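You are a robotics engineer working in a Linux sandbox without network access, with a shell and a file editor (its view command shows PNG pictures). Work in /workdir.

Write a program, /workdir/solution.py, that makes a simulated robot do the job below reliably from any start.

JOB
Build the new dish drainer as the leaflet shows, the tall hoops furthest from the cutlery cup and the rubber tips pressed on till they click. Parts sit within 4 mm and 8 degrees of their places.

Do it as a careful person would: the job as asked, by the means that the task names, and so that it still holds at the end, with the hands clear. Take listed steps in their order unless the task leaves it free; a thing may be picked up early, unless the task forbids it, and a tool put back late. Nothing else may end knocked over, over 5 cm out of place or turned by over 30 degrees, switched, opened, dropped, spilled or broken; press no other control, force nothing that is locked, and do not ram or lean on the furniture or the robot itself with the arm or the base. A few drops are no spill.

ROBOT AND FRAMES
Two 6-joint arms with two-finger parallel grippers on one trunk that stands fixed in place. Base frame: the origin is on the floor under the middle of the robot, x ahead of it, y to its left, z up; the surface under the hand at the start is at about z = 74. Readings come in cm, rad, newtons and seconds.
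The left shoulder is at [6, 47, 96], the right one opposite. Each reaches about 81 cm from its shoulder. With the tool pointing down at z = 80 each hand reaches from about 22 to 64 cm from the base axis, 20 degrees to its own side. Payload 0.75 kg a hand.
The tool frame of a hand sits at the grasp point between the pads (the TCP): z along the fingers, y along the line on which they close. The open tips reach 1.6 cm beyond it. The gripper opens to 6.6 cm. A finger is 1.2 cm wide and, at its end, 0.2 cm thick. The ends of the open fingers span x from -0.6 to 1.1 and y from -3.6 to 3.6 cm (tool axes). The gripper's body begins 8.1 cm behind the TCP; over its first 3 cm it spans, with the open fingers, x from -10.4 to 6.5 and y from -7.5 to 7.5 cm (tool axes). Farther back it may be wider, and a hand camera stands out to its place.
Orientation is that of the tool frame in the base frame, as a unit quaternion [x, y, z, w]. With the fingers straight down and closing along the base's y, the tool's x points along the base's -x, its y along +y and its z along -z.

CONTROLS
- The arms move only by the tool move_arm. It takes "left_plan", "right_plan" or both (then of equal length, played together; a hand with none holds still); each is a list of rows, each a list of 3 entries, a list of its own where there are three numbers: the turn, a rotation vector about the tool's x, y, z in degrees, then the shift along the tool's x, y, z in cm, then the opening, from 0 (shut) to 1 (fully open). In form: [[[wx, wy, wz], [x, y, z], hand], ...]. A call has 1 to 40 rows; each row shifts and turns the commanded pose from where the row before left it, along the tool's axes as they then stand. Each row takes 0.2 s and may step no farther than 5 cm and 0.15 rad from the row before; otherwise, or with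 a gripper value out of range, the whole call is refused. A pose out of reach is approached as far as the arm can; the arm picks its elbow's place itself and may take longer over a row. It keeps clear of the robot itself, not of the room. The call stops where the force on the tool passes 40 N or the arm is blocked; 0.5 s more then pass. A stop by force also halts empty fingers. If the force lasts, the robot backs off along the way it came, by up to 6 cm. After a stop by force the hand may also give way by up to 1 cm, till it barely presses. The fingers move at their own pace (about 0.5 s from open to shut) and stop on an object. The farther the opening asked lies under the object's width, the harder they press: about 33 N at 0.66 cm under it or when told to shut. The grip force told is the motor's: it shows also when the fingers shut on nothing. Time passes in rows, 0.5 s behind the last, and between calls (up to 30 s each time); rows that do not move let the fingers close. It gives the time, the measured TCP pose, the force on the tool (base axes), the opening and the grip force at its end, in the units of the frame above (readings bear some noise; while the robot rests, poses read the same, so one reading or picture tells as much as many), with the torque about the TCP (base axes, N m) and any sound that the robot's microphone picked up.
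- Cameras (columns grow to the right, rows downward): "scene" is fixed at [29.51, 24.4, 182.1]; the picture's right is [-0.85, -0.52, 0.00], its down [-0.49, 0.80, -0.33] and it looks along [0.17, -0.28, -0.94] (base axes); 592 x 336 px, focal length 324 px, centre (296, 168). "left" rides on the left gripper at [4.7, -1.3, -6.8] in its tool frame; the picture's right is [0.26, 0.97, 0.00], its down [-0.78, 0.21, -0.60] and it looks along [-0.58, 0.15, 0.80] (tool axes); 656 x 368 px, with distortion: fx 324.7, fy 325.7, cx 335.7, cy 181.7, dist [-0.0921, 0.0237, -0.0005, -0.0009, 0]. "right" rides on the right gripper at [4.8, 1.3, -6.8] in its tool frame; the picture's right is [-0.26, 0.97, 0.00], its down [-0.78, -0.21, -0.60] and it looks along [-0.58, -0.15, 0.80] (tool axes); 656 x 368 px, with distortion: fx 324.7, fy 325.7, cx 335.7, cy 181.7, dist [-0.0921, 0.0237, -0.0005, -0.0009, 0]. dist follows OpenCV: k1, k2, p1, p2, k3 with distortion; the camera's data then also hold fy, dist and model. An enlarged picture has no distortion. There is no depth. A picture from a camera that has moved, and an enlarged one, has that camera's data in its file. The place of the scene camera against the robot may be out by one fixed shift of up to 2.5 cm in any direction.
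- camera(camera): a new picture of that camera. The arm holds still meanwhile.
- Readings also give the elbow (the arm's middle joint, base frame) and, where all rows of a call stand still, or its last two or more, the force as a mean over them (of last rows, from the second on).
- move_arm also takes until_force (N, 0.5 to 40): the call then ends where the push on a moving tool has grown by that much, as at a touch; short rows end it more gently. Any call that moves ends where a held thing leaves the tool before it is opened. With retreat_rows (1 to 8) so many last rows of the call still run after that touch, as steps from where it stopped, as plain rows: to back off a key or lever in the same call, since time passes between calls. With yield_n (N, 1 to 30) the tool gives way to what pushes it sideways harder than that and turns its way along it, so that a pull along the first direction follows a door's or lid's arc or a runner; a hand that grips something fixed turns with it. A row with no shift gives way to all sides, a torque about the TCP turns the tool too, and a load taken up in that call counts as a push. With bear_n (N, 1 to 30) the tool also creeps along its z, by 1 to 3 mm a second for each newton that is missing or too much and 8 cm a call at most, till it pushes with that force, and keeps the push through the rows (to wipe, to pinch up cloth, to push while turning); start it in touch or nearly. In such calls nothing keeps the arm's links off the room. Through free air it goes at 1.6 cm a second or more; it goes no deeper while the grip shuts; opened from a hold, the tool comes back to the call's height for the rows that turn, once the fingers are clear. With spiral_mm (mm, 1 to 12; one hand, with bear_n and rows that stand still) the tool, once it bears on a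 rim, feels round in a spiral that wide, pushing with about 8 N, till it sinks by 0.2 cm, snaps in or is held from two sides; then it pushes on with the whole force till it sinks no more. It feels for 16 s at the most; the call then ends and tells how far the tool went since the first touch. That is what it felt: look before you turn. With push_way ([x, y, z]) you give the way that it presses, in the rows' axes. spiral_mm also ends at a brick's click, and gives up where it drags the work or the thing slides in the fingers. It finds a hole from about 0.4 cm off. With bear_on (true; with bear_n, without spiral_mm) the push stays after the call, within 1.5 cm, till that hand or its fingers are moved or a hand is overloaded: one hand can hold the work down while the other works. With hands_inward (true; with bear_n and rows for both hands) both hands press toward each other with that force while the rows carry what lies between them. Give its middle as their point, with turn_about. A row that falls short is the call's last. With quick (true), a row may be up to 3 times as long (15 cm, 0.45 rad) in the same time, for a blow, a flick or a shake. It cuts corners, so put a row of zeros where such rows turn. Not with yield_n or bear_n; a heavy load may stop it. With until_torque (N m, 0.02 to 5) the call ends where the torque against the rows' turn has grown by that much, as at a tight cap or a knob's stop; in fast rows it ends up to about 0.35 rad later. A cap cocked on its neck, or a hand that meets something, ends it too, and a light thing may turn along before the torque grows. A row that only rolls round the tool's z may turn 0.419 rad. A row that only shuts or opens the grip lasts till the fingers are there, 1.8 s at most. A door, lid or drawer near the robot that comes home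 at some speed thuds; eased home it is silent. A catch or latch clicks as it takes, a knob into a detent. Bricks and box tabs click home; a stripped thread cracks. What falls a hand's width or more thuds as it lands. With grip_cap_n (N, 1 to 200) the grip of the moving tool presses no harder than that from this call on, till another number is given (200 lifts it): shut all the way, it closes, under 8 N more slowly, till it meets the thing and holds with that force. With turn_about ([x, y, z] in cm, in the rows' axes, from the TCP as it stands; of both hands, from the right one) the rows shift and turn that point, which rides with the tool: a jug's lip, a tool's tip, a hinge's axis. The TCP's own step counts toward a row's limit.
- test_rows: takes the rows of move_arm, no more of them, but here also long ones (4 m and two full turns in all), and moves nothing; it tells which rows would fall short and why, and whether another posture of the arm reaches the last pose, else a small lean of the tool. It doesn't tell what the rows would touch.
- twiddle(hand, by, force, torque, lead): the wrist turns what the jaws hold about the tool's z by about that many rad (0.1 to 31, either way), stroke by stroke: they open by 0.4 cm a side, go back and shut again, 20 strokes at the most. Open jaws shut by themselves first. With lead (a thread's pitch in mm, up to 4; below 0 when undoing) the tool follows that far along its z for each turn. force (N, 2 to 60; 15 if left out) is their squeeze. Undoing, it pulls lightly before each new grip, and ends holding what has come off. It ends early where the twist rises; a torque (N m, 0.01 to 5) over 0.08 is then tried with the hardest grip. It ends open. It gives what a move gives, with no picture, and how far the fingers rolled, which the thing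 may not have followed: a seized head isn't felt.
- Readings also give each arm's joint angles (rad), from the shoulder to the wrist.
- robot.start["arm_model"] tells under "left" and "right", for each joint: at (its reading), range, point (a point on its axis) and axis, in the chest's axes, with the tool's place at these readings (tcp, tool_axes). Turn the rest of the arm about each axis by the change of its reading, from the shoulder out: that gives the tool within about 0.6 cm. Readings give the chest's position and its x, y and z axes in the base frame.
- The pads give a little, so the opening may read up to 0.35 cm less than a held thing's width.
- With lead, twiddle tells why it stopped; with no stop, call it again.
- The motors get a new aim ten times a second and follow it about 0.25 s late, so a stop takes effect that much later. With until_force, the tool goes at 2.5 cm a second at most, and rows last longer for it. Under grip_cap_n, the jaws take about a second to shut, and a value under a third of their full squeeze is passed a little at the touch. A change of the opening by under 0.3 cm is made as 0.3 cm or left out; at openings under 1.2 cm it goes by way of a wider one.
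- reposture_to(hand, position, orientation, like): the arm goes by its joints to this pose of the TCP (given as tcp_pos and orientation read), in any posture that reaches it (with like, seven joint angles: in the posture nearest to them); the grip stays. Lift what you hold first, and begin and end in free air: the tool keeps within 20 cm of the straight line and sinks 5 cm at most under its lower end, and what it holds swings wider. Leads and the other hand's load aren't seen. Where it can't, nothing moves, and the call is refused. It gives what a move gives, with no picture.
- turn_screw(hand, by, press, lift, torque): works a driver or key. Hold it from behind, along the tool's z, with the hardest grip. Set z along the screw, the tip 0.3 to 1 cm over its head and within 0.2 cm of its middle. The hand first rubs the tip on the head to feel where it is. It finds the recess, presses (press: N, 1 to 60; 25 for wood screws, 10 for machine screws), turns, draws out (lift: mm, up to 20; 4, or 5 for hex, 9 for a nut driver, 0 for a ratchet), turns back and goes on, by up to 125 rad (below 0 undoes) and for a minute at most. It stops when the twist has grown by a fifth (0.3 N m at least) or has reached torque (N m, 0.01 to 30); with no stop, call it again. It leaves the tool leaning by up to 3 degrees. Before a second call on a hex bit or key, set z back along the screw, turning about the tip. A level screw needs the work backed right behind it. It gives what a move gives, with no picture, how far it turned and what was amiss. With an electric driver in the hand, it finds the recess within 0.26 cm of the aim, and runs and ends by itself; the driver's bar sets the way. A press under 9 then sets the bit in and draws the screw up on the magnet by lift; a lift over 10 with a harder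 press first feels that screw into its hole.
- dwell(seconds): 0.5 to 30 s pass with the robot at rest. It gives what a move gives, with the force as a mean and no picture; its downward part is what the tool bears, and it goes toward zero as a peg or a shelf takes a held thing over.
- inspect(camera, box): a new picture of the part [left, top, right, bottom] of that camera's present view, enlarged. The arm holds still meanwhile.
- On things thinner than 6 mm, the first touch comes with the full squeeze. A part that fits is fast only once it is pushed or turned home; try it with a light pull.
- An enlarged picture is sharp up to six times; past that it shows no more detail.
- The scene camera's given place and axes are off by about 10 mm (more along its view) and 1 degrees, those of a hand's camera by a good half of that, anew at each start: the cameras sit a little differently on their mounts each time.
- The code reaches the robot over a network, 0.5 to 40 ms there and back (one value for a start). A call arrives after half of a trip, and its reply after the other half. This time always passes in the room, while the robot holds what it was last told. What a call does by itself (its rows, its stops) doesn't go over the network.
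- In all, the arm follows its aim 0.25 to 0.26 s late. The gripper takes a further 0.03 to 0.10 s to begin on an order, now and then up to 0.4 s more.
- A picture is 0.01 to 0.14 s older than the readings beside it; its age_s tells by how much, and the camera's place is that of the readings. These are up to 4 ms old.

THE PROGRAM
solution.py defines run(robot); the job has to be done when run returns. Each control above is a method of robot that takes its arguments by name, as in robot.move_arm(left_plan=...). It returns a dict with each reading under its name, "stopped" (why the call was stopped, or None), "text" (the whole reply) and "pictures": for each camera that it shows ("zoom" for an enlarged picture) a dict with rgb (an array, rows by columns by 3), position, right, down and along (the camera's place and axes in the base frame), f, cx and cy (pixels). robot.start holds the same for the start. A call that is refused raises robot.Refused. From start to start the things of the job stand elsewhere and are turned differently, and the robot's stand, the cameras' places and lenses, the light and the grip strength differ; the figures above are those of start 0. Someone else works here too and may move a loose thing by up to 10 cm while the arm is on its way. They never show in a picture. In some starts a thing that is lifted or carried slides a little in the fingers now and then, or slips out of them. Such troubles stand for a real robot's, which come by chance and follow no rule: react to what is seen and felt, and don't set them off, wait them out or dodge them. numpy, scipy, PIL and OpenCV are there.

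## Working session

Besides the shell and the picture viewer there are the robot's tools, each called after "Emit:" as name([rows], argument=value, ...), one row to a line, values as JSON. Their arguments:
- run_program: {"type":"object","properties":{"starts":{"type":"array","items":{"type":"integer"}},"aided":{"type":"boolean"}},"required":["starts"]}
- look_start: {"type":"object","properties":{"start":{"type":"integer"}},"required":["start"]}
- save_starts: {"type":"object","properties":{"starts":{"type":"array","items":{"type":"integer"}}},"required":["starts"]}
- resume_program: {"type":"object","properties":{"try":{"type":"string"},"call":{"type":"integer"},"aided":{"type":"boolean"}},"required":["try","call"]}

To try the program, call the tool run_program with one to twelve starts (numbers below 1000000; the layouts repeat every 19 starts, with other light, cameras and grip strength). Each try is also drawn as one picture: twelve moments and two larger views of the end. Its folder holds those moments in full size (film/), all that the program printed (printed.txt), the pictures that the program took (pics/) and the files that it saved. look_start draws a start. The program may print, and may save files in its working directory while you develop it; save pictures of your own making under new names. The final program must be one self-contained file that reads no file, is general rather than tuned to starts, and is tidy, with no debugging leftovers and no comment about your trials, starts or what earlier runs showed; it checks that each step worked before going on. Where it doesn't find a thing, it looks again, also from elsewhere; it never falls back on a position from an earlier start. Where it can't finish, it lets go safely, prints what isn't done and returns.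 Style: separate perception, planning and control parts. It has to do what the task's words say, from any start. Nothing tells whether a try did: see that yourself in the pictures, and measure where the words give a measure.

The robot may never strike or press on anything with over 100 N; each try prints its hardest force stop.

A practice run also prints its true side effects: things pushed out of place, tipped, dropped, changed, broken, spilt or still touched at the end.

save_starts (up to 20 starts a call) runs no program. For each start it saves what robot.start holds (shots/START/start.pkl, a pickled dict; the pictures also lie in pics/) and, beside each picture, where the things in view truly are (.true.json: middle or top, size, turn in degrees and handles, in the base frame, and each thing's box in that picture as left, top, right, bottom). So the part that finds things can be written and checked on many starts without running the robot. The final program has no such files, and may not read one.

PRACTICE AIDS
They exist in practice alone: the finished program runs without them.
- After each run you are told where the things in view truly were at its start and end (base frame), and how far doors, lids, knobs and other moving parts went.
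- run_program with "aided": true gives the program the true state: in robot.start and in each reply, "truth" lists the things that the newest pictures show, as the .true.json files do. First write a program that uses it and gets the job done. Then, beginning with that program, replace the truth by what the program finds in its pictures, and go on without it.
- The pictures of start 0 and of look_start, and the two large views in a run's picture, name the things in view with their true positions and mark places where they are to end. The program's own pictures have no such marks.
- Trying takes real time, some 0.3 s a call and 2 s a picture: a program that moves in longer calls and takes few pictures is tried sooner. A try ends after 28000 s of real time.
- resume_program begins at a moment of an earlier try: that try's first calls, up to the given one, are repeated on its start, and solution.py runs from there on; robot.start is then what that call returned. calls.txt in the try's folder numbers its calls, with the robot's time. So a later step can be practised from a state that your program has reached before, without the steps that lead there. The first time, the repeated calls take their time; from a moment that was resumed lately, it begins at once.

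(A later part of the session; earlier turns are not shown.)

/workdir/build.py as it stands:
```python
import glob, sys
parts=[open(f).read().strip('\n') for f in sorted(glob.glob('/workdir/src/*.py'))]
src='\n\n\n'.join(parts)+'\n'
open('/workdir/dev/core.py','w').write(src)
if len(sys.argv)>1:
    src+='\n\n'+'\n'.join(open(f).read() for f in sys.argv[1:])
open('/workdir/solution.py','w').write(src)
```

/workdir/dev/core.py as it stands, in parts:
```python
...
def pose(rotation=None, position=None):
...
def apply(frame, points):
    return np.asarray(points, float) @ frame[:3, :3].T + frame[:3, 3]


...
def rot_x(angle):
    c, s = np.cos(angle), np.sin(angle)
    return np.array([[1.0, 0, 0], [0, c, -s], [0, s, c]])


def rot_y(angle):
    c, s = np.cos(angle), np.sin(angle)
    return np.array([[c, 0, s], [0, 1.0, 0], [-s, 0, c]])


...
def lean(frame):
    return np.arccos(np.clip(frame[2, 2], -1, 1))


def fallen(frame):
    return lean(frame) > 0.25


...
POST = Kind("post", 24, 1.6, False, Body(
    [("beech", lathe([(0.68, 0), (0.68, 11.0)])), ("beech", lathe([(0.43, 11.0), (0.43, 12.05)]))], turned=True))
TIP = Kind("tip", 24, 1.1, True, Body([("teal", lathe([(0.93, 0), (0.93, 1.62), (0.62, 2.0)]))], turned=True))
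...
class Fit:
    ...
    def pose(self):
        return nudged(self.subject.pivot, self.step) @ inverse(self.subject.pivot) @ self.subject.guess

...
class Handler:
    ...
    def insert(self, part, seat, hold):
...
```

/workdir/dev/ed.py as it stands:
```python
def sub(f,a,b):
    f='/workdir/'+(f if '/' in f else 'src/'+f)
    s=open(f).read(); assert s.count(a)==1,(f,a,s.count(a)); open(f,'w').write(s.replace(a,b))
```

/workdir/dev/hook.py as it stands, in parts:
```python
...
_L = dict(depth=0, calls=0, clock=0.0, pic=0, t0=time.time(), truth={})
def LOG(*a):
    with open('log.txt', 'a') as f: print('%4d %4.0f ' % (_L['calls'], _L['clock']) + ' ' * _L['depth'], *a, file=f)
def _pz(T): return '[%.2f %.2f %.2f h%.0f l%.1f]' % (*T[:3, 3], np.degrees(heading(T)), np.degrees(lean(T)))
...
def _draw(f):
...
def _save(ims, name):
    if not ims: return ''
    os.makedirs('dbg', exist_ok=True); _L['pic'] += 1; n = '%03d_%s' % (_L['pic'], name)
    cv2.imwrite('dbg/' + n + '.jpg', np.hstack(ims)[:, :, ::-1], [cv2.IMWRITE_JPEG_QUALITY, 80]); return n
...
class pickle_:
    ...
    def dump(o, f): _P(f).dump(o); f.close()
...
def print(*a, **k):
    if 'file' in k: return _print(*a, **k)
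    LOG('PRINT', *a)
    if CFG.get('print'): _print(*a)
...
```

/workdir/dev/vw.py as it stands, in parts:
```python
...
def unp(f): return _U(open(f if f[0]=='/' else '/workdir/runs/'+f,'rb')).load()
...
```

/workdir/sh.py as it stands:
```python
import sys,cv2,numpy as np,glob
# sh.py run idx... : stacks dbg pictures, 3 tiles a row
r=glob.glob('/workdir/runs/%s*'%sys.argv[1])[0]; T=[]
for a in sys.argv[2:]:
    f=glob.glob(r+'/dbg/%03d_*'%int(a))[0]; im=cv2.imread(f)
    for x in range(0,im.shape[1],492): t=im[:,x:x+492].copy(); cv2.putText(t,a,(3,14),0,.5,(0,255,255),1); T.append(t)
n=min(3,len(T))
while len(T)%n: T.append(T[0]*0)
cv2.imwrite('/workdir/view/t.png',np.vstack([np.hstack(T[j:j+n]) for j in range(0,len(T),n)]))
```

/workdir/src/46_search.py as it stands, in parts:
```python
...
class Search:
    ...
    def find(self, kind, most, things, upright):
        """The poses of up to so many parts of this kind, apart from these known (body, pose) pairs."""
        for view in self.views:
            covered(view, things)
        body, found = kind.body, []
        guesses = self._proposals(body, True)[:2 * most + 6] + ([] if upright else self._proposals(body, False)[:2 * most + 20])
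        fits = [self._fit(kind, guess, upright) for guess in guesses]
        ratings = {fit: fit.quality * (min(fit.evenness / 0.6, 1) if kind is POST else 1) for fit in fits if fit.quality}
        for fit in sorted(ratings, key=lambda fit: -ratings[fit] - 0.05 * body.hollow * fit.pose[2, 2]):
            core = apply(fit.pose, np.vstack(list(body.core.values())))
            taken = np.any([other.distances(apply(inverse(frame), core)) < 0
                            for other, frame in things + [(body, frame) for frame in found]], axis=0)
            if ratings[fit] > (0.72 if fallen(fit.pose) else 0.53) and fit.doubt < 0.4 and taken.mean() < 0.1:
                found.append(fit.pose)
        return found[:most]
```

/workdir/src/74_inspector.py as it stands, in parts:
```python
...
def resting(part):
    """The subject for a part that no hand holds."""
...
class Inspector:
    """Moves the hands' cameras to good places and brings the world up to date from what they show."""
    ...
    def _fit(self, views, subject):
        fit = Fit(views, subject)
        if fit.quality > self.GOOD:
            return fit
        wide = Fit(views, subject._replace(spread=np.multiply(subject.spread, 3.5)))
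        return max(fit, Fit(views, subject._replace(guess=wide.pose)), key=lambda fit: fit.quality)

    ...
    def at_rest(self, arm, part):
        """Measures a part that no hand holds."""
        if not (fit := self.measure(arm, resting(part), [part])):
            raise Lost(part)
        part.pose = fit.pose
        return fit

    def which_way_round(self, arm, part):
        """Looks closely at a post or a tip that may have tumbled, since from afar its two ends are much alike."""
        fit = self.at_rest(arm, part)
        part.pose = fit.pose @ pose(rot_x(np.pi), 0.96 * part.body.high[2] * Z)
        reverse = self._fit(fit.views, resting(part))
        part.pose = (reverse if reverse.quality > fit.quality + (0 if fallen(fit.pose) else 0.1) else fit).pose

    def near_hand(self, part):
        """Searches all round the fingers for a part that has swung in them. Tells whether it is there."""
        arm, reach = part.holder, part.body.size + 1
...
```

View /workdir/view/t.png

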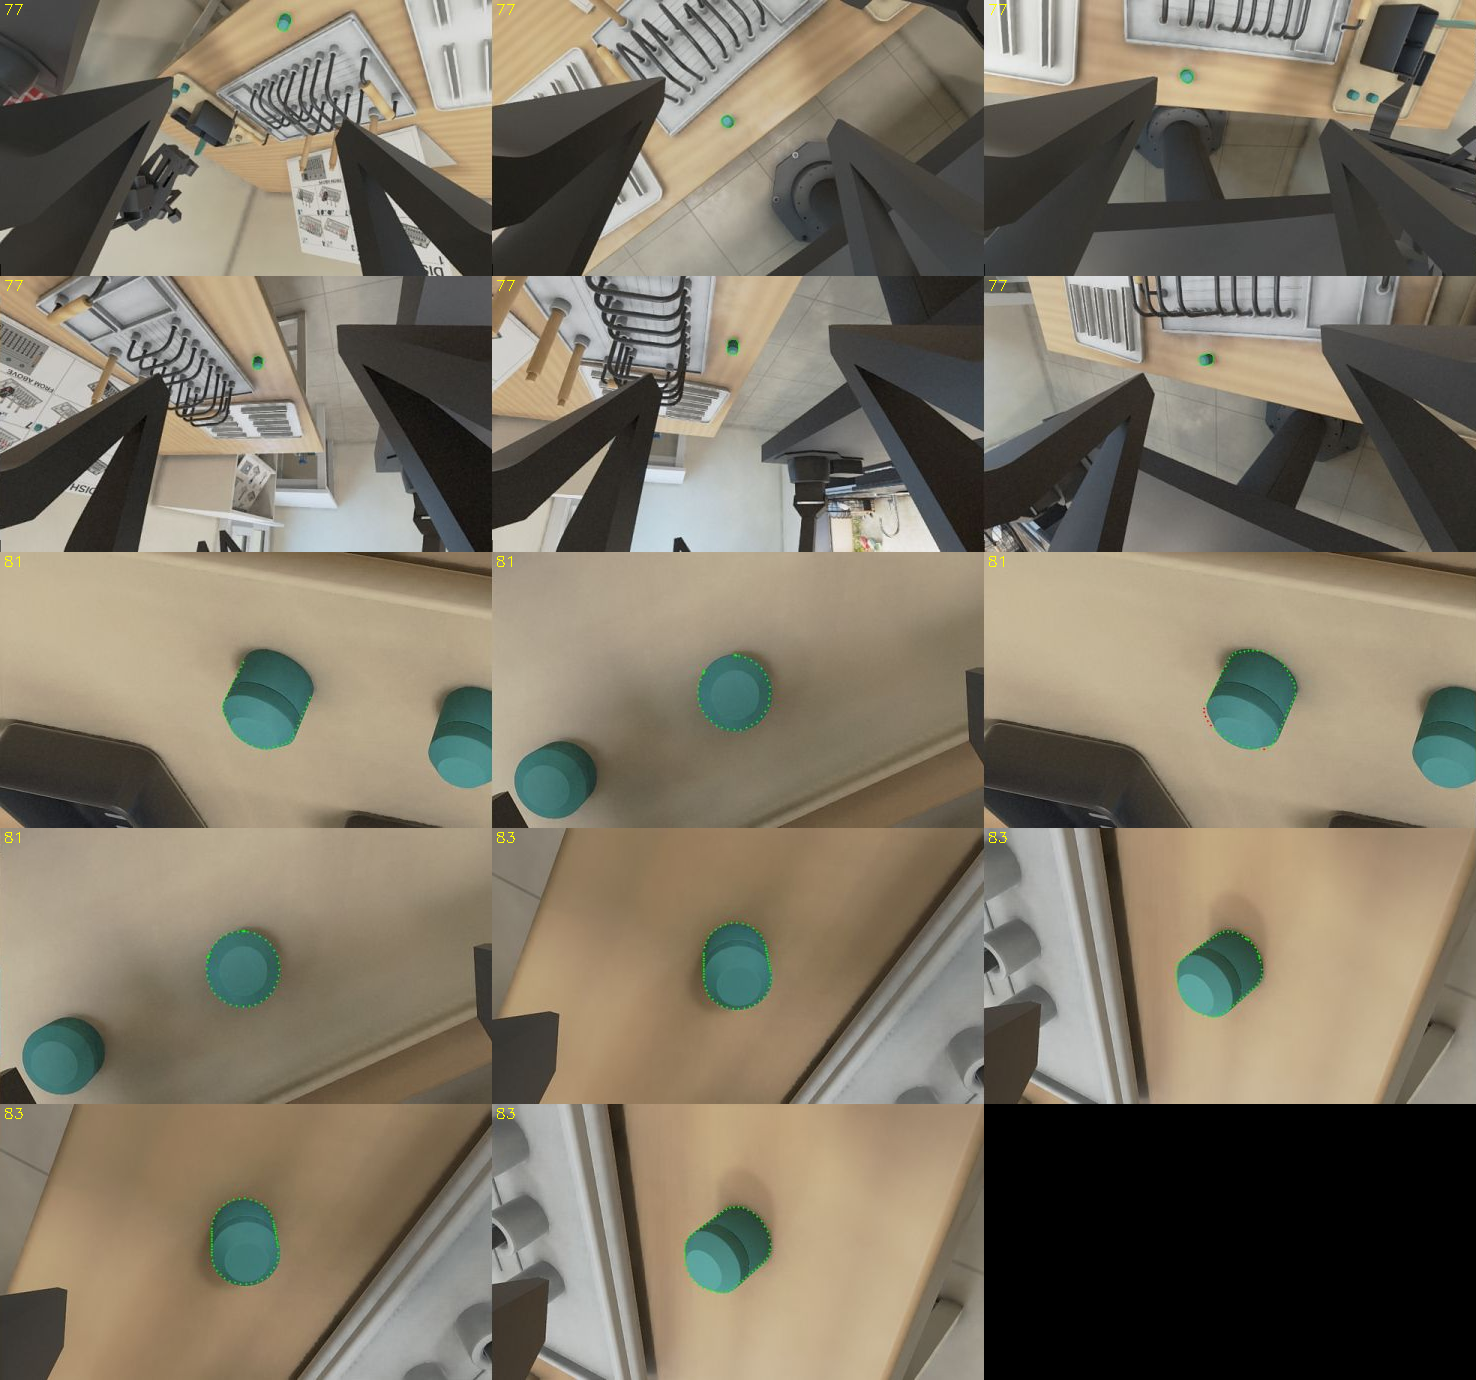

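```bash
cd /workdir; grep -n -A14 "which_way_round" dev/hook.py | cut -c1-220; grep -n -B1 -A10 "search_" dev/hook.py | cut -c1-220 | head -40; cat dev/vw.py | head -40 | cut -c1-200; ls runs/*/way_*.pkl | wc -l; grep -n "def holder_height" -A4 src/*.py; grep -n "def fallen" -A3 src/*.py
```

```text
105:_ww = Inspector.which_way_round
106-def _ww2(s, arm, part):
107-    fits = []; f0 = s._fit
108-    s._fit = lambda *a: fits.append(f0(*a)) or fits[-1]
109-    before = _pz(part.pose)
110-    try: _ww(s, arm, part)
111-    finally: del s._fit
112-    pickle.dump((fits[-2].views, fits[-2].subject), open('way_%03d.pkl' % (_L['pic'] + 1), 'wb'))
113-    LOG('PRINT WAY', part.kind.name, before, '->', _pz(part.pose), '%.2f %.2f' % (fits[-2].quality, fits[-1].quality), _save(_draw(fits[-2])[:3] + _draw(fits[-1])[:3], 'way'))
114:Inspector.which_way_round = _ww2
115-_ho = Sights.held_out
116-def _ho2(s, arm):
117-    r = _ho(s, arm); LOG('HELD OUT', len(r)); return r
118-Sights.held_out = _ho2
119-_se = Job.seated
120-def _se2(s, seat):
121-    if seat.base and not seat.base.part: return _se(s, seat)
122-    p = seat.part; g = s.world.seat_pose(seat); r = inverse(g) @ p.pose
123-    if getattr(p, '_shown', None) is p.relative: return _se(s, seat)
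124-    p._shown = p.relative
125-    LOG('SEATED', p.kind.name, (apply(r, p.body.middle) - p.body.middle).round(2), 'lean %.1f' % np.degrees(lean(r)), 'turn %.1f' % np.degrees(wrapped(heading(r), np.pi)) if p.kind.turns == 2 else '')
126-    return _se(s, seat)
127-Job.seated = _se2
128-_sj = Arm.set_jaws
151-    bad = len(r) < most
152:    if (bad or not upright) and CFG.get('keepsearch'): pickle.dump((s.views, s.low, kind.name, things), open('search_%03d.pkl' % (_L['pic'] + 1), 'wb'))
153-    LOG('find', kind.name, len(r), 'of', most, *map(_pz, r), _save(ims, 'find') if bad or not upright else '')
154-    return r
155-Search.find = _sf2
156-class _Stop(BaseException): pass
157-class _P(pickle.Pickler):
158-    def persistent_id(s, o):
159-        if isinstance(o, _Robot): return 'robot'
160-        for k, v in globals().items():
161-            if o is v and isinstance(v, (Kind, Body)): return k
162-        if isinstance(o, Body):
import sys,pickle; sys.path.insert(0,'/workdir/dev')
from core import *
np.set_printoptions(precision=2,suppress=True,linewidth=200)
def load(run):
    d=pickle.load(open(f'/workdir/runs/{run}/data.pkl','rb'))
    for it in d['items']: it['view'].gray=it['view'].rgb.astype(np.float32).mean(2)
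    return d
def sheet(ims,n=2,sc=1,out='/workdir/view/t.png',labels=None,gamma=1):
    o=[]
    for k,im in enumerate(ims):
        im=np.ascontiguousarray(im[:,:,::-1]) if im.ndim==3 else cv2.cvtColor(im.astype(np.uint8),cv2.COLOR_GRAY2BGR)
        if gamma!=1: im=(255*(im/255.)**gamma).astype(np.uint8)
        if sc!=1: im=cv2.resize(im,None,fx=sc,fy=sc,interpolation=cv2.INTER_AREA if sc<1 else cv2.INTER_CUBIC)
        cv2.putText(im,str(labels[k] if labels else k),(3,14),0,.5,(0,255,255),1); o.append(im)
    h=max(i.shape[0] for i in o); w=max(i.shape[1] for i in o)
    o=[cv2.copyMakeBorder(i,0,h-i.shape[0],0,w-i.shape[1],0) for i in o]
    while len(o)%n: o.append(np.zeros_like(o[0]))
    cv2.imwrite(out,np.vstack([np.hstack(o[j:j+n]) for j in range(0,len(o),n)]))
def ortho(v,F,a,b,step=.02,grid=1):
    """resample the x-y plane of frame F; x right, y up; ticks each grid cm"""
    xs,ys=np.meshgrid(np.arange(a[0],a[1],step),np.arange(b[1],b[0],-step))
    im=sample(v.rgb,v.project(apply(F,np.stack([xs,ys,0*xs],-1)))).copy()
    for x in np.arange(np.ceil(a[0]/grid)*grid,a[1],grid):
        c=int(round((x-a[0])/step)); cv2.putText(im,'%g'%x,(c-6,im.shape[0]-4),0,.35,(255,0,0),1)
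        for y in np.arange(np.ceil(b[0]/grid)*grid,b[1],grid):
            r=int(round((b[1]-y)/step)); cv2.drawMarker(im,(c,r),(255,0,0),0,3)
    for y in np.arange(np.ceil(b[0]/grid)*grid,b[1],grid): cv2.putText(im,'%g'%y,(1,int((b[1]-y)/step)+3),0,.35,(255,0,0),1)
    return im
def hit(v,px,z=None,plane=None):
    d=v.pose[:3,:3]@np.r_[(np.array(px)-v.centre)/v.focal,1]; o=v.pose[:3,3]
    n,c=(Z,z) if plane is None else plane
    return o+d*(c-o@n)/(d@n)
def draw(f,gamma=1):
    ims=[]; k=0
    for o in f.outlines:
        im=o.view.rgb.copy()
        for p in o.pixels:
            ok=f.matched[k] if hasattr(f,'matched') and k<len(f.matched) else 0
            cv2.circle(im,tuple(int(round(a)) for a in p),1,(0,255,0) if ok else (255,0,0),-1); k+=1
        ims.append(im)
36
src/20_kit.py:58:def holder_height(kind):
src/20_kit.py-59-    """How much of a part's foot is hidden by what keeps it upright on its tray."""
src/20_kit.py-60-    return 0.0 if kind.stands else 1.7
src/20_kit.py-61-
src/20_kit.py-62-
src/10_geometry.py:92:def fallen(frame):
src/10_geometry.py-93-    return lean(frame) > 0.25
src/10_geometry.py-94-
src/10_geometry.py-95-
```

```bash
cd /workdir; cat src/20_kit.py | cut -c1-170; sed -n 40,60p dev/vw.py | cut -c1-200
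```

```text
# ======================================================================================
# The kit. The deck's x runs along it toward the cup; each part has its origin at its foot.
# ======================================================================================
TABLE_Z = 74.0
TRAY_FLOOR, DECK_FLOOR = 0.4, 1.4
HOOP_PITCH, HOOP_SPAN, HANDLE_SPAN = 2.6, 9.0, 11.0
SOCKETS = np.array(
    [[-12.5 + HOOP_PITCH * i, -4.0 + s * HOOP_SPAN / 2, 2.9, 0.335, 0.7] for i in range(8) for s in (-1, 1)]
    + [[16.0 * end, s * HANDLE_SPAN / 2, 2.9, 0.335, 0.7] for end in (-1, 1) for s in (-1, 1)]
    + [[-10.98 + 7.495 * i, 8.18, 3.0, 0.75, 1.1] for i in range(3)])


def arch(span, height, corner):
    """The pieces of a wire bent into two legs and a bar."""
    side = [[span / 2, 0, 0]] + [[span / 2 - corner * (1 - np.cos(a)), 0, height - corner * (1 - np.sin(a))]
                                 for a in np.linspace(0, np.pi / 2, 5)]
    line = np.array(side + [[-x, y, z] for x, y, z in side[::-1]])
    return [("black", rod(a, b, 0.275)) for a, b in zip(line, line[1:])]


# Turns: how many turns about its upright axis leave a part alike. Depth: how far it goes into its place.
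# Stands: whether it may be set down on the table.
Kind = collections.namedtuple("Kind", "name turns depth stands body")
HANDLE = Kind("handle", 2, 1.6, False,
              Body(arch(HANDLE_SPAN, 5.15, 1.0) + [("beech", rod([-4.17, 0, 5.15], [4.17, 0, 5.15], 0.8, 24))]))
TALL_HOOP = Kind("tall hoop", 2, 1.6, False, Body(arch(HOOP_SPAN, 9.5, 2.0)))
LOW_HOOP = Kind("low hoop", 2, 1.6, False, Body(arch(HOOP_SPAN, 6.0, 2.0)))
POST = Kind("post", 24, 1.6, False, Body(
    [("beech", lathe([(0.68, 0), (0.68, 11.0)])), ("beech", lathe([(0.43, 11.0), (0.43, 12.05)]))], turned=True))
TIP = Kind("tip", 24, 1.1, True, Body([("teal", lathe([(0.93, 0), (0.93, 1.62), (0.62, 2.0)]))], turned=True))
DISH = Kind("sponge dish", 2, 0.9, True, Body([("black", tub([(6.95, 5.5, 0), (7.0, 5.6, 2.52)], 0.62))], hollow=True))
CUP = Kind("cup", 2, 1.2, True, Body([("black", tub([(10.95, 5.5, 0), (11.0, 5.6, 7.85)], 0.62))], hollow=True))
DIVIDER = Kind("divider", 2, 7.6, False, Body([("teal", np.vstack(
    [block((-x, -0.18, z), (x, 0.18, z)) for x, z in [(2.4, 0), (2.4, 7.65), (1.54, 9.62), (1.25, 9.82)]]))]))
CUP_SEAT, DISH_SEAT = (11.03, -4.5), (11.03, 6.8)
# The near wall of the cup's frame, by which the deck can be taken.
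LEDGE = Kind("deck", 2, 0.0, False, Body([("deck", block((-2.8, -0.16, 0), (2.8, 0.16, 1.2)))]))
LEDGE_PLACE = pose(None, [CUP_SEAT[0], CUP_SEAT[1] - 5.71, DECK_FLOOR])


def frame_walls(seat, length, top):
    half = np.array([3.18, length / 2])
    return [("deck", block((*(seat + low), DECK_FLOOR), (*(seat + high), top)))
            for side in (-1, 1) for way in np.eye(2)
            for low, high in [(-half * (1 - way) + side * way * (half - 0.33), half * (1 - way) + side * way * half)]]


DECK = Body([("deck", lathe([(r, DECK_FLOOR), (r, 3.0)], 12) + [u, v, 0]) for u, v, _, _, r in SOCKETS]
            + frame_walls(CUP_SEAT, 11.75, 2.6) + frame_walls(DISH_SEAT, 7.7, 2.25))
HOLES = Body([("hole", lathe([(r, z)]) + [u, v, 0]) for u, v, z, r, _ in SOCKETS])
DECK_PLATE = Body([("deck", block((-17.5, -12, 0), (17.5, 12, DECK_FLOOR)))])
LEAFLET = Body([("deck", np.vstack([block((-27, 14, 0), (27, 45, 0)), block((-27, 24, 32), (27, 45, 32))]))])

# Where the trays are looked for first: their middles against the deck, and what they should hold.
TRAYS = [((-34, -2.5), [HANDLE, TALL_HOOP, LOW_HOOP]), ((31, -2), [CUP, DISH, DIVIDER, POST, TIP])]


def holder_height(kind):
    """How much of a part's foot is hidden by what keeps it upright on its tray."""
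    return 0.0 if kind.stands else 1.7


class Seat:
    """The place of one part, on the deck or on the part in another seat."""

    def __init__(self, kind, position, turn=np.pi / 2, base=None):
        self.kind, self.base, self.relative = kind, base, pose(rot_z(turn), position)
        self.part = None


def leaflet_steps():
    """All seats, in the order in which they are filled."""
    handles = [Seat(HANDLE, [u, 0, DECK_FLOOR]) for u in SOCKETS[16:20:2, 0]]
    hoops = [Seat(TALL_HOOP if k < 4 else LOW_HOOP, [u, -4.0, DECK_FLOOR]) for k, u in enumerate(SOCKETS[:16:2, 0])]
    posts = [Seat(POST, [u, v, DECK_FLOOR]) for u, v in SOCKETS[[21, 20, 22], :2]]
    tips = [Seat(TIP, [0, 0, 11.0], base=post) for post in posts]
    dish, cup = Seat(DISH, [*DISH_SEAT, DECK_FLOOR]), Seat(CUP, [*CUP_SEAT, DECK_FLOOR])
    return [*handles, *hoops, *posts, *tips, dish, cup, Seat(DIVIDER, [0, 0, 0.42], base=cup)]
        ims.append(im)
    return ims
import core
class _U(pickle.Unpickler):
    def persistent_load(s,k): return None if k=='robot' else eval(k,vars(core))
def unp(f): return _U(open(f if f[0]=='/' else '/workdir/runs/'+f,'rb')).load()
def why(space,q,opening):
    """which term limits the clearance"""
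    things=space.arm.shape(q,opening)
    if space.carried: things.append((space.carried[0],things[-1][1]@space.carried[1]))
    placed=[apply(f,b.corners) for b,f in things]; out={}
    out['self']=things[1][0].distances(apply(inverse(things[1][1]),placed[3])).min()
    ac=np.vstack(placed[1:])[:,1]; out['wall']=min(ac.min()-space.walls[0],space.walls[1]-ac.max())
    for k,(p,e) in enumerate(zip(placed,space.EXTRA)):
        if k>=2:
            out['floor%d'%k]=p[:,2].min()-space.floor+.7-2*e
            for j,(b,back) in enumerate(space.solids): out['solid%d_%d'%(j,k)]=b.distances(apply(back,p)).min()+.7-2*e
        for j,c in enumerate(space.clouds): out['link%d_thing%d/%d'%(k,j,len(space.clouds))]=things[k][0].clearance(things[k][1],c,9)-e
    return {k:round(float(v),2) for k,v in sorted(out.items(),key=lambda kv:kv[1])[:3]}
```

```bash
cd /workdir; cat > /tmp/e1.py <<'EOF'
import sys; sys.path.insert(0,'/workdir/dev')
from ed import sub
sub('src/74_inspector.py','''        """Looks closely at a post or a tip that may have tumbled, since from afar its two ends are much alike."""
        fit = self.at_rest(arm, part)
        part.pose = fit.pose @ pose(rot_x(np.pi), 0.96 * part.body.high[2] * Z)
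        reverse = self._fit(fit.views, resting(part))
        part.pose = (reverse if reverse.quality > fit.quality + (0 if fallen(fit.pose) else 0.1) else fit).pose
''','''        """Looks closely at a post or a tip that may have tumbled, since from afar its two ends are much alike.
        In doubt it is taken to stand upright."""
        fits, middle = [self.at_rest(arm, part)], 0.48 * part.body.high[2] * Z
        for turn in (part.pose[:3, :3] @ rot_x(np.pi), np.eye(3)):
            part.pose = pose(turn, apply(fits[0].pose, middle)) @ pose(None, -middle)
            fits.append(self._fit(fits[0].views, resting(part)))
        part.pose = max(fits, key=lambda fit: fit.quality - 0.15 * fallen(fit.pose)).pose
''')
sub('src/46_search.py','0.05 * body.hollow * fit.pose[2, 2]','0.05 * kind.stands * fit.pose[2, 2]')
sub('dev/hook.py','''    pickle.dump((fits[-2].views, fits[-2].subject), open('way_%03d.pkl' % (_L['pic'] + 1), 'wb'))
    LOG('PRINT WAY', part.kind.name, before, '->', _pz(part.pose), '%.2f %.2f' % (fits[-2].quality, fits[-1].quality), _save(_draw(fits[-2])[:3] + _draw(fits[-1])[:3], 'way'))''',
'''    pickle.dump((fits[-3].views, fits[-3].subject), open('way_%03d.pkl' % (_L['pic'] + 1), 'wb'))
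    LOG('PRINT WAY', part.kind.name, before, '->', _pz(part.pose), '%.2f %.2f %.2f' % tuple(f.quality for f in fits[-3:]), _save(_draw(fits[-3])[:3] + _draw(fits[-2])[:3], 'way'))''')
EOF
python3 /tmp/e1.py && python3 build.py && cat > dev/way.py <<'EOF'
from vw import *
import glob,types
def pz(T): return '[%.2f %.2f %.2f l%.0f]'%(*T[:3,3],np.degrees(lean(T)))
for f in sorted(glob.glob('/workdir/runs/*/way_*.pkl')):
    views,sub=unp(f)
    kind=TIP if sub.body.high[2]<3 else POST
    out=[]
    for start in ([np.eye(3),rot_x(np.pi)]+([rot_x(np.pi/2),rot_y(1.0)] if kind is TIP else [])):
        mid=.48*kind.body.high[2]*Z
        part=types.SimpleNamespace(kind=kind,body=kind.body,placed=False,world=types.SimpleNamespace(parts=[]),pose=sub.guess@pose(None,mid)@pose(start)@pose(None,-mid))
        ins=Inspector.__new__(Inspector); qs=[]
        f0=Inspector._fit
        ins._fit=lambda v,s:(lambda r:(qs.append(r.quality),r)[1])(f0(ins,v,s))
        def ar(arm,p):
            r=ins._fit(views,resting(p)); p.pose=r.pose; return r
        ins.at_rest=ar
        ins.which_way_round(None,part)
        out.append(pz(part.pose)+' '+'/'.join('%.2f'%q for q in qs))
    print(f[-24:-4],kind.name,'\n     '+'\n     '.join(out) if '-v' in sys.argv else ' | '.join(o.split(' l')[1] for o in out), pz(sub.guess))
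EOF
cd dev; python3 way.py
```

```text
048_start122/way_002 tip 0] 1.14/1.13/1.14 | 0] 1.14/1.14/1.14 | 1] 0.70/0.73/1.14 | 1] 0.56/0.50/1.14 [35.00 -34.36 74.40 l0]
048_start122/way_004 tip 0] 1.14/1.14/1.14 | 1] 1.14/1.14/1.14 | 1] 0.66/0.70/1.14 | 1] 0.56/0.51/1.14 [34.56 -28.84 74.37 l0]
048_start122/way_006 tip 0] 1.14/1.14/1.14 | 0] 1.14/1.14/1.14 | 0] 0.50/0.49/1.14 | 1] 0.60/0.58/1.14 [35.44 -39.83 74.42 l0]
048_start122/way_011 post 91] 0.62/0.69/0.05 | 90] 0.68/0.71/0.03 [64.76 0.62 74.87 l90]
048_start122/way_021 post 91] 1.35/1.36/0.54 | 90] 1.32/1.49/0.56 [62.53 -14.62 74.42 l89]
048_start127/way_002 tip 0] 1.14/1.14/1.14 | 0] 1.14/1.14/1.14 | 1] 0.48/0.46/1.14 | 2] 0.45/0.50/1.14 [32.58 -33.43 74.35 l0]
048_start127/way_004 tip 0] 1.14/1.14/1.14 | 0] 1.14/1.14/1.14 | 0] 0.73/0.75/1.14 | 0] 0.65/0.64/1.14 [32.94 -27.93 74.37 l0]
048_start127/way_006 tip 0] 1.14/1.14/1.14 | 1] 1.14/1.14/1.14 | 1] 0.81/0.93/1.14 | 1] 0.45/0.41/1.14 [33.32 -22.44 74.38 l0]
048_start129/way_002 tip 0] 1.14/1.14/1.14 | 1] 1.14/1.14/1.14 | 1] 0.44/0.56/1.14 | 1] 0.55/0.51/1.14 [45.79 -27.92 74.28 l0]
048_start129/way_004 tip 0] 1.14/1.14/1.14 | 0] 1.14/1.14/1.14 | 0] 0.61/0.75/1.14 | 1] 0.62/0.66/1.14 [46.37 -22.46 74.27 l0]
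048_start129/way_006 tip 0] 1.14/1.14/1.14 | 0] 1.14/1.14/1.14 | 0] 0.58/0.53/1.14 | 1] 0.47/0.39/1.14 [45.22 -33.42 74.34 l0]
048_start129/way_017 post 9] 0.72/0.72/0.62 | 9] 0.71/0.72/0.61 [67.26 21.32 74.11 l87]
048_start132/way_002 tip 0] 1.14/1.14/1.14 | 1] 1.14/1.14/1.14 | 1] 0.45/0.57/1.14 | 1] 0.54/0.64/1.14 [27.85 -23.82 74.38 l0]
048_start132/way_004 tip 0] 1.14/1.14/1.14 | 0] 1.14/1.14/1.14 | 0] 0.51/0.56/1.14 | 0] 0.55/0.58/1.14 [27.86 -29.33 74.38 l0]
048_start132/way_006 tip 0] 1.14/1.14/1.14 | 0] 1.14/1.14/1.14 | 0] 0.53/0.61/1.14 | 0] 0.55/0.63/1.14 [27.85 -34.81 74.48 l0]
048_start132/way_016 post 90] 1.71/1.44/0.60 | 90] 1.47/1.70/0.61 [54.44 -29.15 75.13 l90]
048_start133/way_002 tip 0] 1.14/1.14/1.14 | 0] 1.14/1.14/1.14 | 1] 0.65/0.65/1.14 | 0] 0.54/0.50/1.14 [33.76 -39.09 74.34 l0]
048_start133/way_004 tip 0] 1.14/1.08/1.14 | 0] 1.08/1.14/1.14 | 0] 0.65/0.67/1.14 | 0] 0.44/0.44/1.14 [33.82 -44.59 74.38 l0]
048_start133/way_006 tip 0] 1.14/1.14/1.14 | 1] 1.14/1.14/1.14 | 0] 0.75/0.68/1.14 | 1] 0.55/0.44/1.14 [33.76 -33.61 74.36 l0]
048_start133/way_026 tip 92] 0.80/1.09/0.70 | 92] 1.09/0.82/0.70 | 1] 0.57/0.63/0.72 | 8] 0.64/0.68/0.68 [40.30 -29.44 76.08 l88]
048_start137/way_002 tip 0] 1.14/1.13/1.14 | 0] 1.13/1.12/1.13 | 1] 0.83/0.78/1.09 | 1] 0.56/0.55/1.14 [33.64 -23.83 74.41 l0]
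048_start137/way_004 tip 0] 1.14/1.14/1.14 | 1] 1.14/1.14/1.14 | 0] 0.73/0.68/1.14 | 1] 0.50/0.52/1.14 [33.63 -34.86 74.34 l0]
048_start137/way_006 tip 0] 1.14/1.02/1.14 | 0] 1.02/1.14/1.14 | 0] 0.66/0.71/1.14 | 0] 0.67/0.66/1.14 [33.64 -29.33 74.39 l0]
048_start137/way_022 post 82] 1.81/1.58/0.36 | 82] 1.58/1.81/0.30 [57.90 -9.20 76.03 l82]
048_start137/way_032 tip 91] 1.14/0.71/0.81 | 91] 0.70/1.14/0.73 | 1] 0.49/0.55/0.66 | 1] 0.54/0.54/0.76 [39.06 -12.82 76.36 l89]
048_start137/way_045 tip 1] 1.14/1.14/1.14 | 0] 1.14/1.14/1.14 | 1] 0.56/0.48/1.14 | 0] 0.61/0.72/1.14 [38.59 -22.38 74.86 l2]
048_start137/way_057 tip 1] 1.14/1.14/1.14 | 2] 1.14/1.14/1.14 | 1] 0.56/0.63/1.14 | 1] 0.67/0.65/1.14 [38.35 -22.50 76.44 l177]
048_start139/way_002 tip 0] 1.14/1.14/1.14 | 0] 1.14/1.14/1.14 | 0] 0.51/0.52/1.14 | 0] 0.51/0.45/1.14 [38.34 -34.97 74.36 l0]
048_start139/way_004 tip 0] 1.14/1.14/1.14 | 0] 1.14/1.14/1.14 | 0] 0.57/0.59/1.14 | 1] 0.76/0.76/1.14 [38.34 -29.44 74.34 l0]
048_start139/way_006 tip 0] 1.14/1.14/1.14 | 0] 1.14/1.14/1.14 | 0] 0.50/0.49/1.14 | 1] 0.60/0.67/1.14 [38.38 -23.96 74.33 l0]
048_start139/way_013 post 89] 1.08/0.90/0.44 | 90] 0.89/1.09/0.44 [63.37 -16.68 76.27 l89]
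048_start139/way_024 post 97] 1.71/1.38/0.27 | 97] 1.38/1.73/0.65 [58.97 -22.16 76.98 l97]
048_start139/way_035 post 90] 1.04/1.44/0.28 | 90] 1.36/1.12/0.27 [75.15 -9.73 74.71 l90]
049_start153/way_079 tip 1] 0.92/0.86/0.88 | 1] 0.80/0.93/0.94 | 1] 0.46/0.44/0.94 | 1] 0.75/0.80/0.95 [40.82 -24.53 74.36 l0]
049_start153/way_081 tip 1] 1.14/1.08/1.14 | 1] 1.08/1.14/1.14 | 2] 0.51/0.52/1.14 | 1] 0.59/0.55/1.14 [40.78 -30.02 74.39 l0]
049_start153/way_083 tip 1] 1.14/1.14/1.14 | 0] 1.14/1.14/1.14 | 0] 0.69/0.65/1.14 | 1] 0.64/0.56/1.14 [40.37 8.52 75.69 l177]
```

```bash
cd /workdir; cat > /tmp/e1.py <<'EOF'
import sys; sys.path.insert(0,'/workdir/dev')
from ed import sub
sub('src/74_inspector.py','''        In doubt it is taken to stand upright."""''','''        In doubt, a tip is taken to stand upright."""''')
sub('src/74_inspector.py','''        for turn in (part.pose[:3, :3] @ rot_x(np.pi), np.eye(3)):''','''        for turn in [part.pose[:3, :3] @ rot_x(np.pi)] + [np.eye(3)] * part.kind.stands:''')
sub('dev/hook.py','''    pickle.dump((fits[-3].views, fits[-3].subject), open('way_%03d.pkl' % (_L['pic'] + 1), 'wb'))
    LOG('PRINT WAY', part.kind.name, before, '->', _pz(part.pose), '%.2f %.2f %.2f' % tuple(f.quality for f in fits[-3:]), _save(_draw(fits[-3])[:3] + _draw(fits[-2])[:3], 'way'))''',
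'''    fits = fits[-2 - part.kind.stands:]
    pickle.dump((fits[0].views, fits[0].subject), open('way_%03d.pkl' % (_L['pic'] + 1), 'wb'))
    LOG('PRINT WAY', part.kind.name, before, '->', _pz(part.pose), *['%.2f' % f.quality for f in fits], _save(_draw(fits[0])[:3] + _draw(fits[1])[:3], 'way'))''')
EOF
python3 /tmp/e1.py && python3 build.py && cd dev && python3 way.py | grep -E "post|l[0-9][0-9]+\]$"; cd ..; python3 lg.py 049 -q | cut -c1-150 | grep -v '^\s*$' | awk '/## 049_start153/{f=0} /## 049_start1(49|59)/{f=1} f' | head -120
```

```text
048_start122/way_011 post 91] 0.62/0.69 | 90] 0.68/0.71 [64.76 0.62 74.87 l90]
048_start122/way_021 post 91] 1.35/1.36 | 90] 1.32/1.49 [62.53 -14.62 74.42 l89]
048_start129/way_017 post 92] 0.72/0.72 | 88] 0.71/0.72 [67.26 21.32 74.11 l87]
048_start132/way_016 post 90] 1.71/1.44 | 90] 1.47/1.70 [54.44 -29.15 75.13 l90]
048_start133/way_026 tip 92] 0.80/1.09/0.70 | 92] 1.09/0.82/0.70 | 1] 0.57/0.63/0.72 | 8] 0.64/0.68/0.68 [40.30 -29.44 76.08 l88]
048_start137/way_022 post 82] 1.81/1.58 | 82] 1.58/1.81 [57.90 -9.20 76.03 l82]
048_start137/way_032 tip 91] 1.14/0.71/0.81 | 91] 0.70/1.14/0.73 | 1] 0.49/0.55/0.66 | 1] 0.54/0.54/0.76 [39.06 -12.82 76.36 l89]
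048_start137/way_057 tip 1] 1.14/1.14/1.14 | 2] 1.14/1.14/1.14 | 1] 0.56/0.63/1.14 | 1] 0.67/0.65/1.14 [38.35 -22.50 76.44 l177]
048_start139/way_013 post 89] 1.08/0.90 | 90] 0.89/1.09 [63.37 -16.68 76.27 l89]
048_start139/way_024 post 97] 1.71/1.38 | 97] 1.38/1.73 [58.97 -22.16 76.98 l97]
048_start139/way_035 post 90] 1.04/1.44 | 90] 1.36/1.12 [75.15 -9.73 74.71 l90]
049_start153/way_083 tip 1] 1.14/1.14/1.14 | 0] 1.14/1.14/1.14 | 0] 0.69/0.65/1.14 | 1] 0.64/0.56/1.14 [40.37 8.52 75.69 l177]
## 049_start149
5 tall hoop: pickL inseL 0.11 b4 b7
    @402 PRINT Looking again, as the tall hoop did not go in.
    reco inseL 0.09 0.26/3.1
check: 0.13/0.4 0.08/0.7 0.26/3.4 0.04/0.2 0.27/3.2 0.27/3.1 0.06/0.3 0.07/0.6 0.10/0.8 0.13/3.9 0.02/0.4 0.08/0.6 0.03/0.3 0.07/0.7 0.04/1.3 0.08/0.2
    @1157 PRINT The drainer is built.
1159 2187  END real 1286 cpu 133 mb 385
## 049_start150
17 cup: pickR inseR 0.05 0.64/6.0
    @1062 PRINT The cup does not sit right.
    pickR (glance q0.62 090) inseR 0.07 0.10/0.5
check: 0.10/0.7 0.15/3.0 0.26/3.5 0.26/3.5 0.04/0.3 0.06/0.2 0.05/0.2 0.04/0.4 0.05/0.2 0.07/0.2 0.05/0.3 0.02/0.5 0.02/0.3 0.02/0.4 0.09/1.0 0.12/0.5
    @1202 PRINT The drainer is built.
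1204 2197  END real 1340 cpu 143 mb 384
## 049_start151
check: 0.08/0.3 0.05/0.6 0.24/3.5 0.02/0.2 0.26/3.1 0.02/0.2 0.06/0.7 0.04/0.6 0.05/0.7 0.14/1.5 0.08/0.2 0.06/0.6 0.03/0.3 0.05/0.3 0.02/0.4 0.04/1.0
    @1135 PRINT The drainer is built.
1137 2133  END real 1260 cpu 130 mb 383
## 049_start152
9 low hoop: pickL handR inseR
    @649 PRINT Looking again, as the low hoop has slid in the fingers.
    reco inseR 0.08 b4 0.09/0.2
check: 0.07/0.8 0.06/1.3 0.25/3.5 0.26/3.3 0.27/3.3 0.29/3.2 0.05/0.1 0.13/3.5 0.07/0.3 0.04/0.9 0.05/0.2 0.18/0.0 0.10/0.4 0.05/0.3 0.21/1.1 0.08/0.7
    @1196 PRINT The drainer is built.
1198 2350  END real 1440 cpu 140 mb 384
## 049_start159
check: 0.12/0.3 0.09/0.5 0.21/3.7 0.22/3.5 0.22/3.5 0.11/0.2 0.11/0.3 0.10/0.5 0.10/0.8 0.10/1.3 0.15/0.1 0.21/0.3 0.14/0.2 0.13/0.5 0.22/0.5 0.16/0.3
    @1225 PRINT The drainer is built.
1227 2428  END real 1473 cpu 144 mb 383
## 049_start161
3 tall hoop: pickL inseL 2.35 b4 b7
    @343 PRINT Looking again, as the tall hoop did not go in.
    reco inseL 0.05 b4 0.01/0.2
7 low hoop: pickL handR inseR 0.05
    @652 PRINT Looking again, as the low hoop did not go in.
    reco inseR 0.02 0.16/0.3
check: 0.08/0.9 0.08/0.3 0.26/3.8 0.01/0.4 0.05/0.2 0.23/3.3 0.04/0.5 0.05/0.5 0.04/0.2 0.06/0.5 0.06/0.4 0.09/0.3 0.11/0.1 0.06/0.1 0.08/0.4 0.11/0.7
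    @1289 PRINT The drainer is built.
1291 2537  END real 1484 cpu 137 mb 384
## 049_start167
5 tall hoop: pickL inseL
    @370 PRINT Looking again, as the tall hoop has slid in the fingers.
    reco inseL 0.17 0.25/0.3
9 low hoop: pickL inseL
    @581 !! move_arm stopped in row 5 (left hand): the held thing left the tool; the commanded pose is now the measured one stopped in row 5 (left han
    @581 PRINT Looking again, as the left arm was stopped: stopped in row 5 (left hand): the held thing left the tool; the commanded pose is now the m
    reco find surv
    @601 find low hoop 1 of 1 [68.97 15.48 76.30 h171 l107.2] 051_find 051_find
    pickL handR inseR 0.48 b4 b4 b7 0.11/2.4
10 post: drawR b3 b6 b9 b12 pickR inseR 0.34 b4 b7
    @768 PRINT Looking again, as the post did not go in.
    reco inseR 0.03 0.08/0.2
17 cup: pickR inseR
    @1187 !! move_arm stopped in row 5 (right hand): the held thing left the tool; the commanded pose is now the measured one stopped in row 5 (right 
    @1187 PRINT Looking again, as the right arm was stopped: stopped in row 5 (right hand): the held thing left the tool; the commanded pose is now th
    reco find surv
    @1205 find cup 1 of 1 [58.14 -23.59 74.21 h-6 l2.2] 103_find 103_find
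    pickR inseR 0.08 0.11/0.4
check: 0.09/0.4 0.12/3.1 0.04/0.1 0.27/3.3 0.28/3.2 0.02/0.5 0.06/0.8 0.04/0.5 0.19/2.8 0.10/3.8 0.10/0.3 0.03/0.4 0.06/0.5 0.06/0.4 0.07/0.3 0.08/0.1
    @1326 PRINT The drainer is built.
1328 2523  END real 1489 cpu 164 mb 383
```

```bash
cd /workdir; grep -E "choose|X pick|settle|grip" runs/048_start132/log.txt | sed -n 2,26p | cut -c1-190; python3 sh.py 048_start132 14 17
```

```text
 124  262   = settle 0.10 -> 0.09 
 126  265   = settle 0.12 -> 0.10 
 127  266   gripped right 1.26
 128  268  = choose seat post -> post[51.72 -34.85 76.86 h-37 l0.2] plan 0.4 r(-0.1,0.0,6.3 p29 l0 c0.0) insert r(-0.1,0.0,6.3 p29 l0 c0.2) 
 167  365  = choose seat post -> post[51.64 -29.43 74.43 h179 l0.1] plan 1.7 r(0.4,0.0,10.6 p45 l0 c0.0) insert r(0.4,0.0,10.6 p45 l0 c0.9) 
 173  374   = settle 0.10 -> 0.10 
 175  376   = settle 0.12 -> 0.08 
 176  377   gripped right 1.26
 177  379  = choose seat post -> post[51.76 -29.31 76.81 h-61 l0.4] plan 1.5 r(0.3,0.0,10.8 p45 l0 c0.0) insert r(0.3,0.0,10.8 p45 l0 c0.8) 
 205  447  = choose seat post -> post[54.48 -29.19 75.20 h56 l90.1] plan 2.8 r(0.7,0.0,1.0 p105 l0 c0.3) pass l(0.0,0.0,6.1 p0 l0 c0.0) 
 212  454   = settle 0.10 -> 0.04 
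 213  456  X pick the fingers did not get round the post 
 218  463  = choose seat post -> post[54.34 -29.11 75.28 h-127 l90.2] plan 2.6 r(0.7,0.0,1.0 p105 l0 c0.2) pass l(0.0,0.0,6.1 p0 l0 c0.0) 
 225  471   = settle 0.10 -> 0.07 
 226  473  X pick the fingers did not get round the post 
 231  480  = choose seat post -> post[54.44 -29.17 75.32 h-127 l90.2] plan 3.2 r(0.7,0.0,1.0 p105 l0 c0.1) pass l(0.1,0.1,6.1 p30 l0 c0.0) 
 237  488   = settle 0.10 -> 0.08 
 238  490  X pick the fingers did not get round the post 
 243  497  = choose seat post -> post[54.43 -29.10 75.26 h-131 l90.9] plan 4.0 r(0.7,0.0,1.0 p105 l0 c1.1) pass l(0.0,0.0,8.3 p14 l0 c0.0) 
 251  511   = settle 0.10 -> 0.07 
 252  512  X pick the fingers did not get round the post 
 259  523  = choose seat post -> post[54.39 -29.05 75.19 h-127 l90.7] plan 3.7 r(0.6,0.0,0.8 p119 l0 c0.6) pass l(0.0,0.0,6.1 p0 l0 c0.0) 
 266  532   = settle 0.10 -> 0.05 
 267  534  X pick the fingers did not get round the post 
 273  550  = choose seat post -> post[54.48 -29.10 75.23 h-127 l90.2] plan 3.4 r(0.7,0.0,1.0 p105 l0 c0.2) pass l(0.0,0.0,6.1 p14 l0 c0.0) 
```

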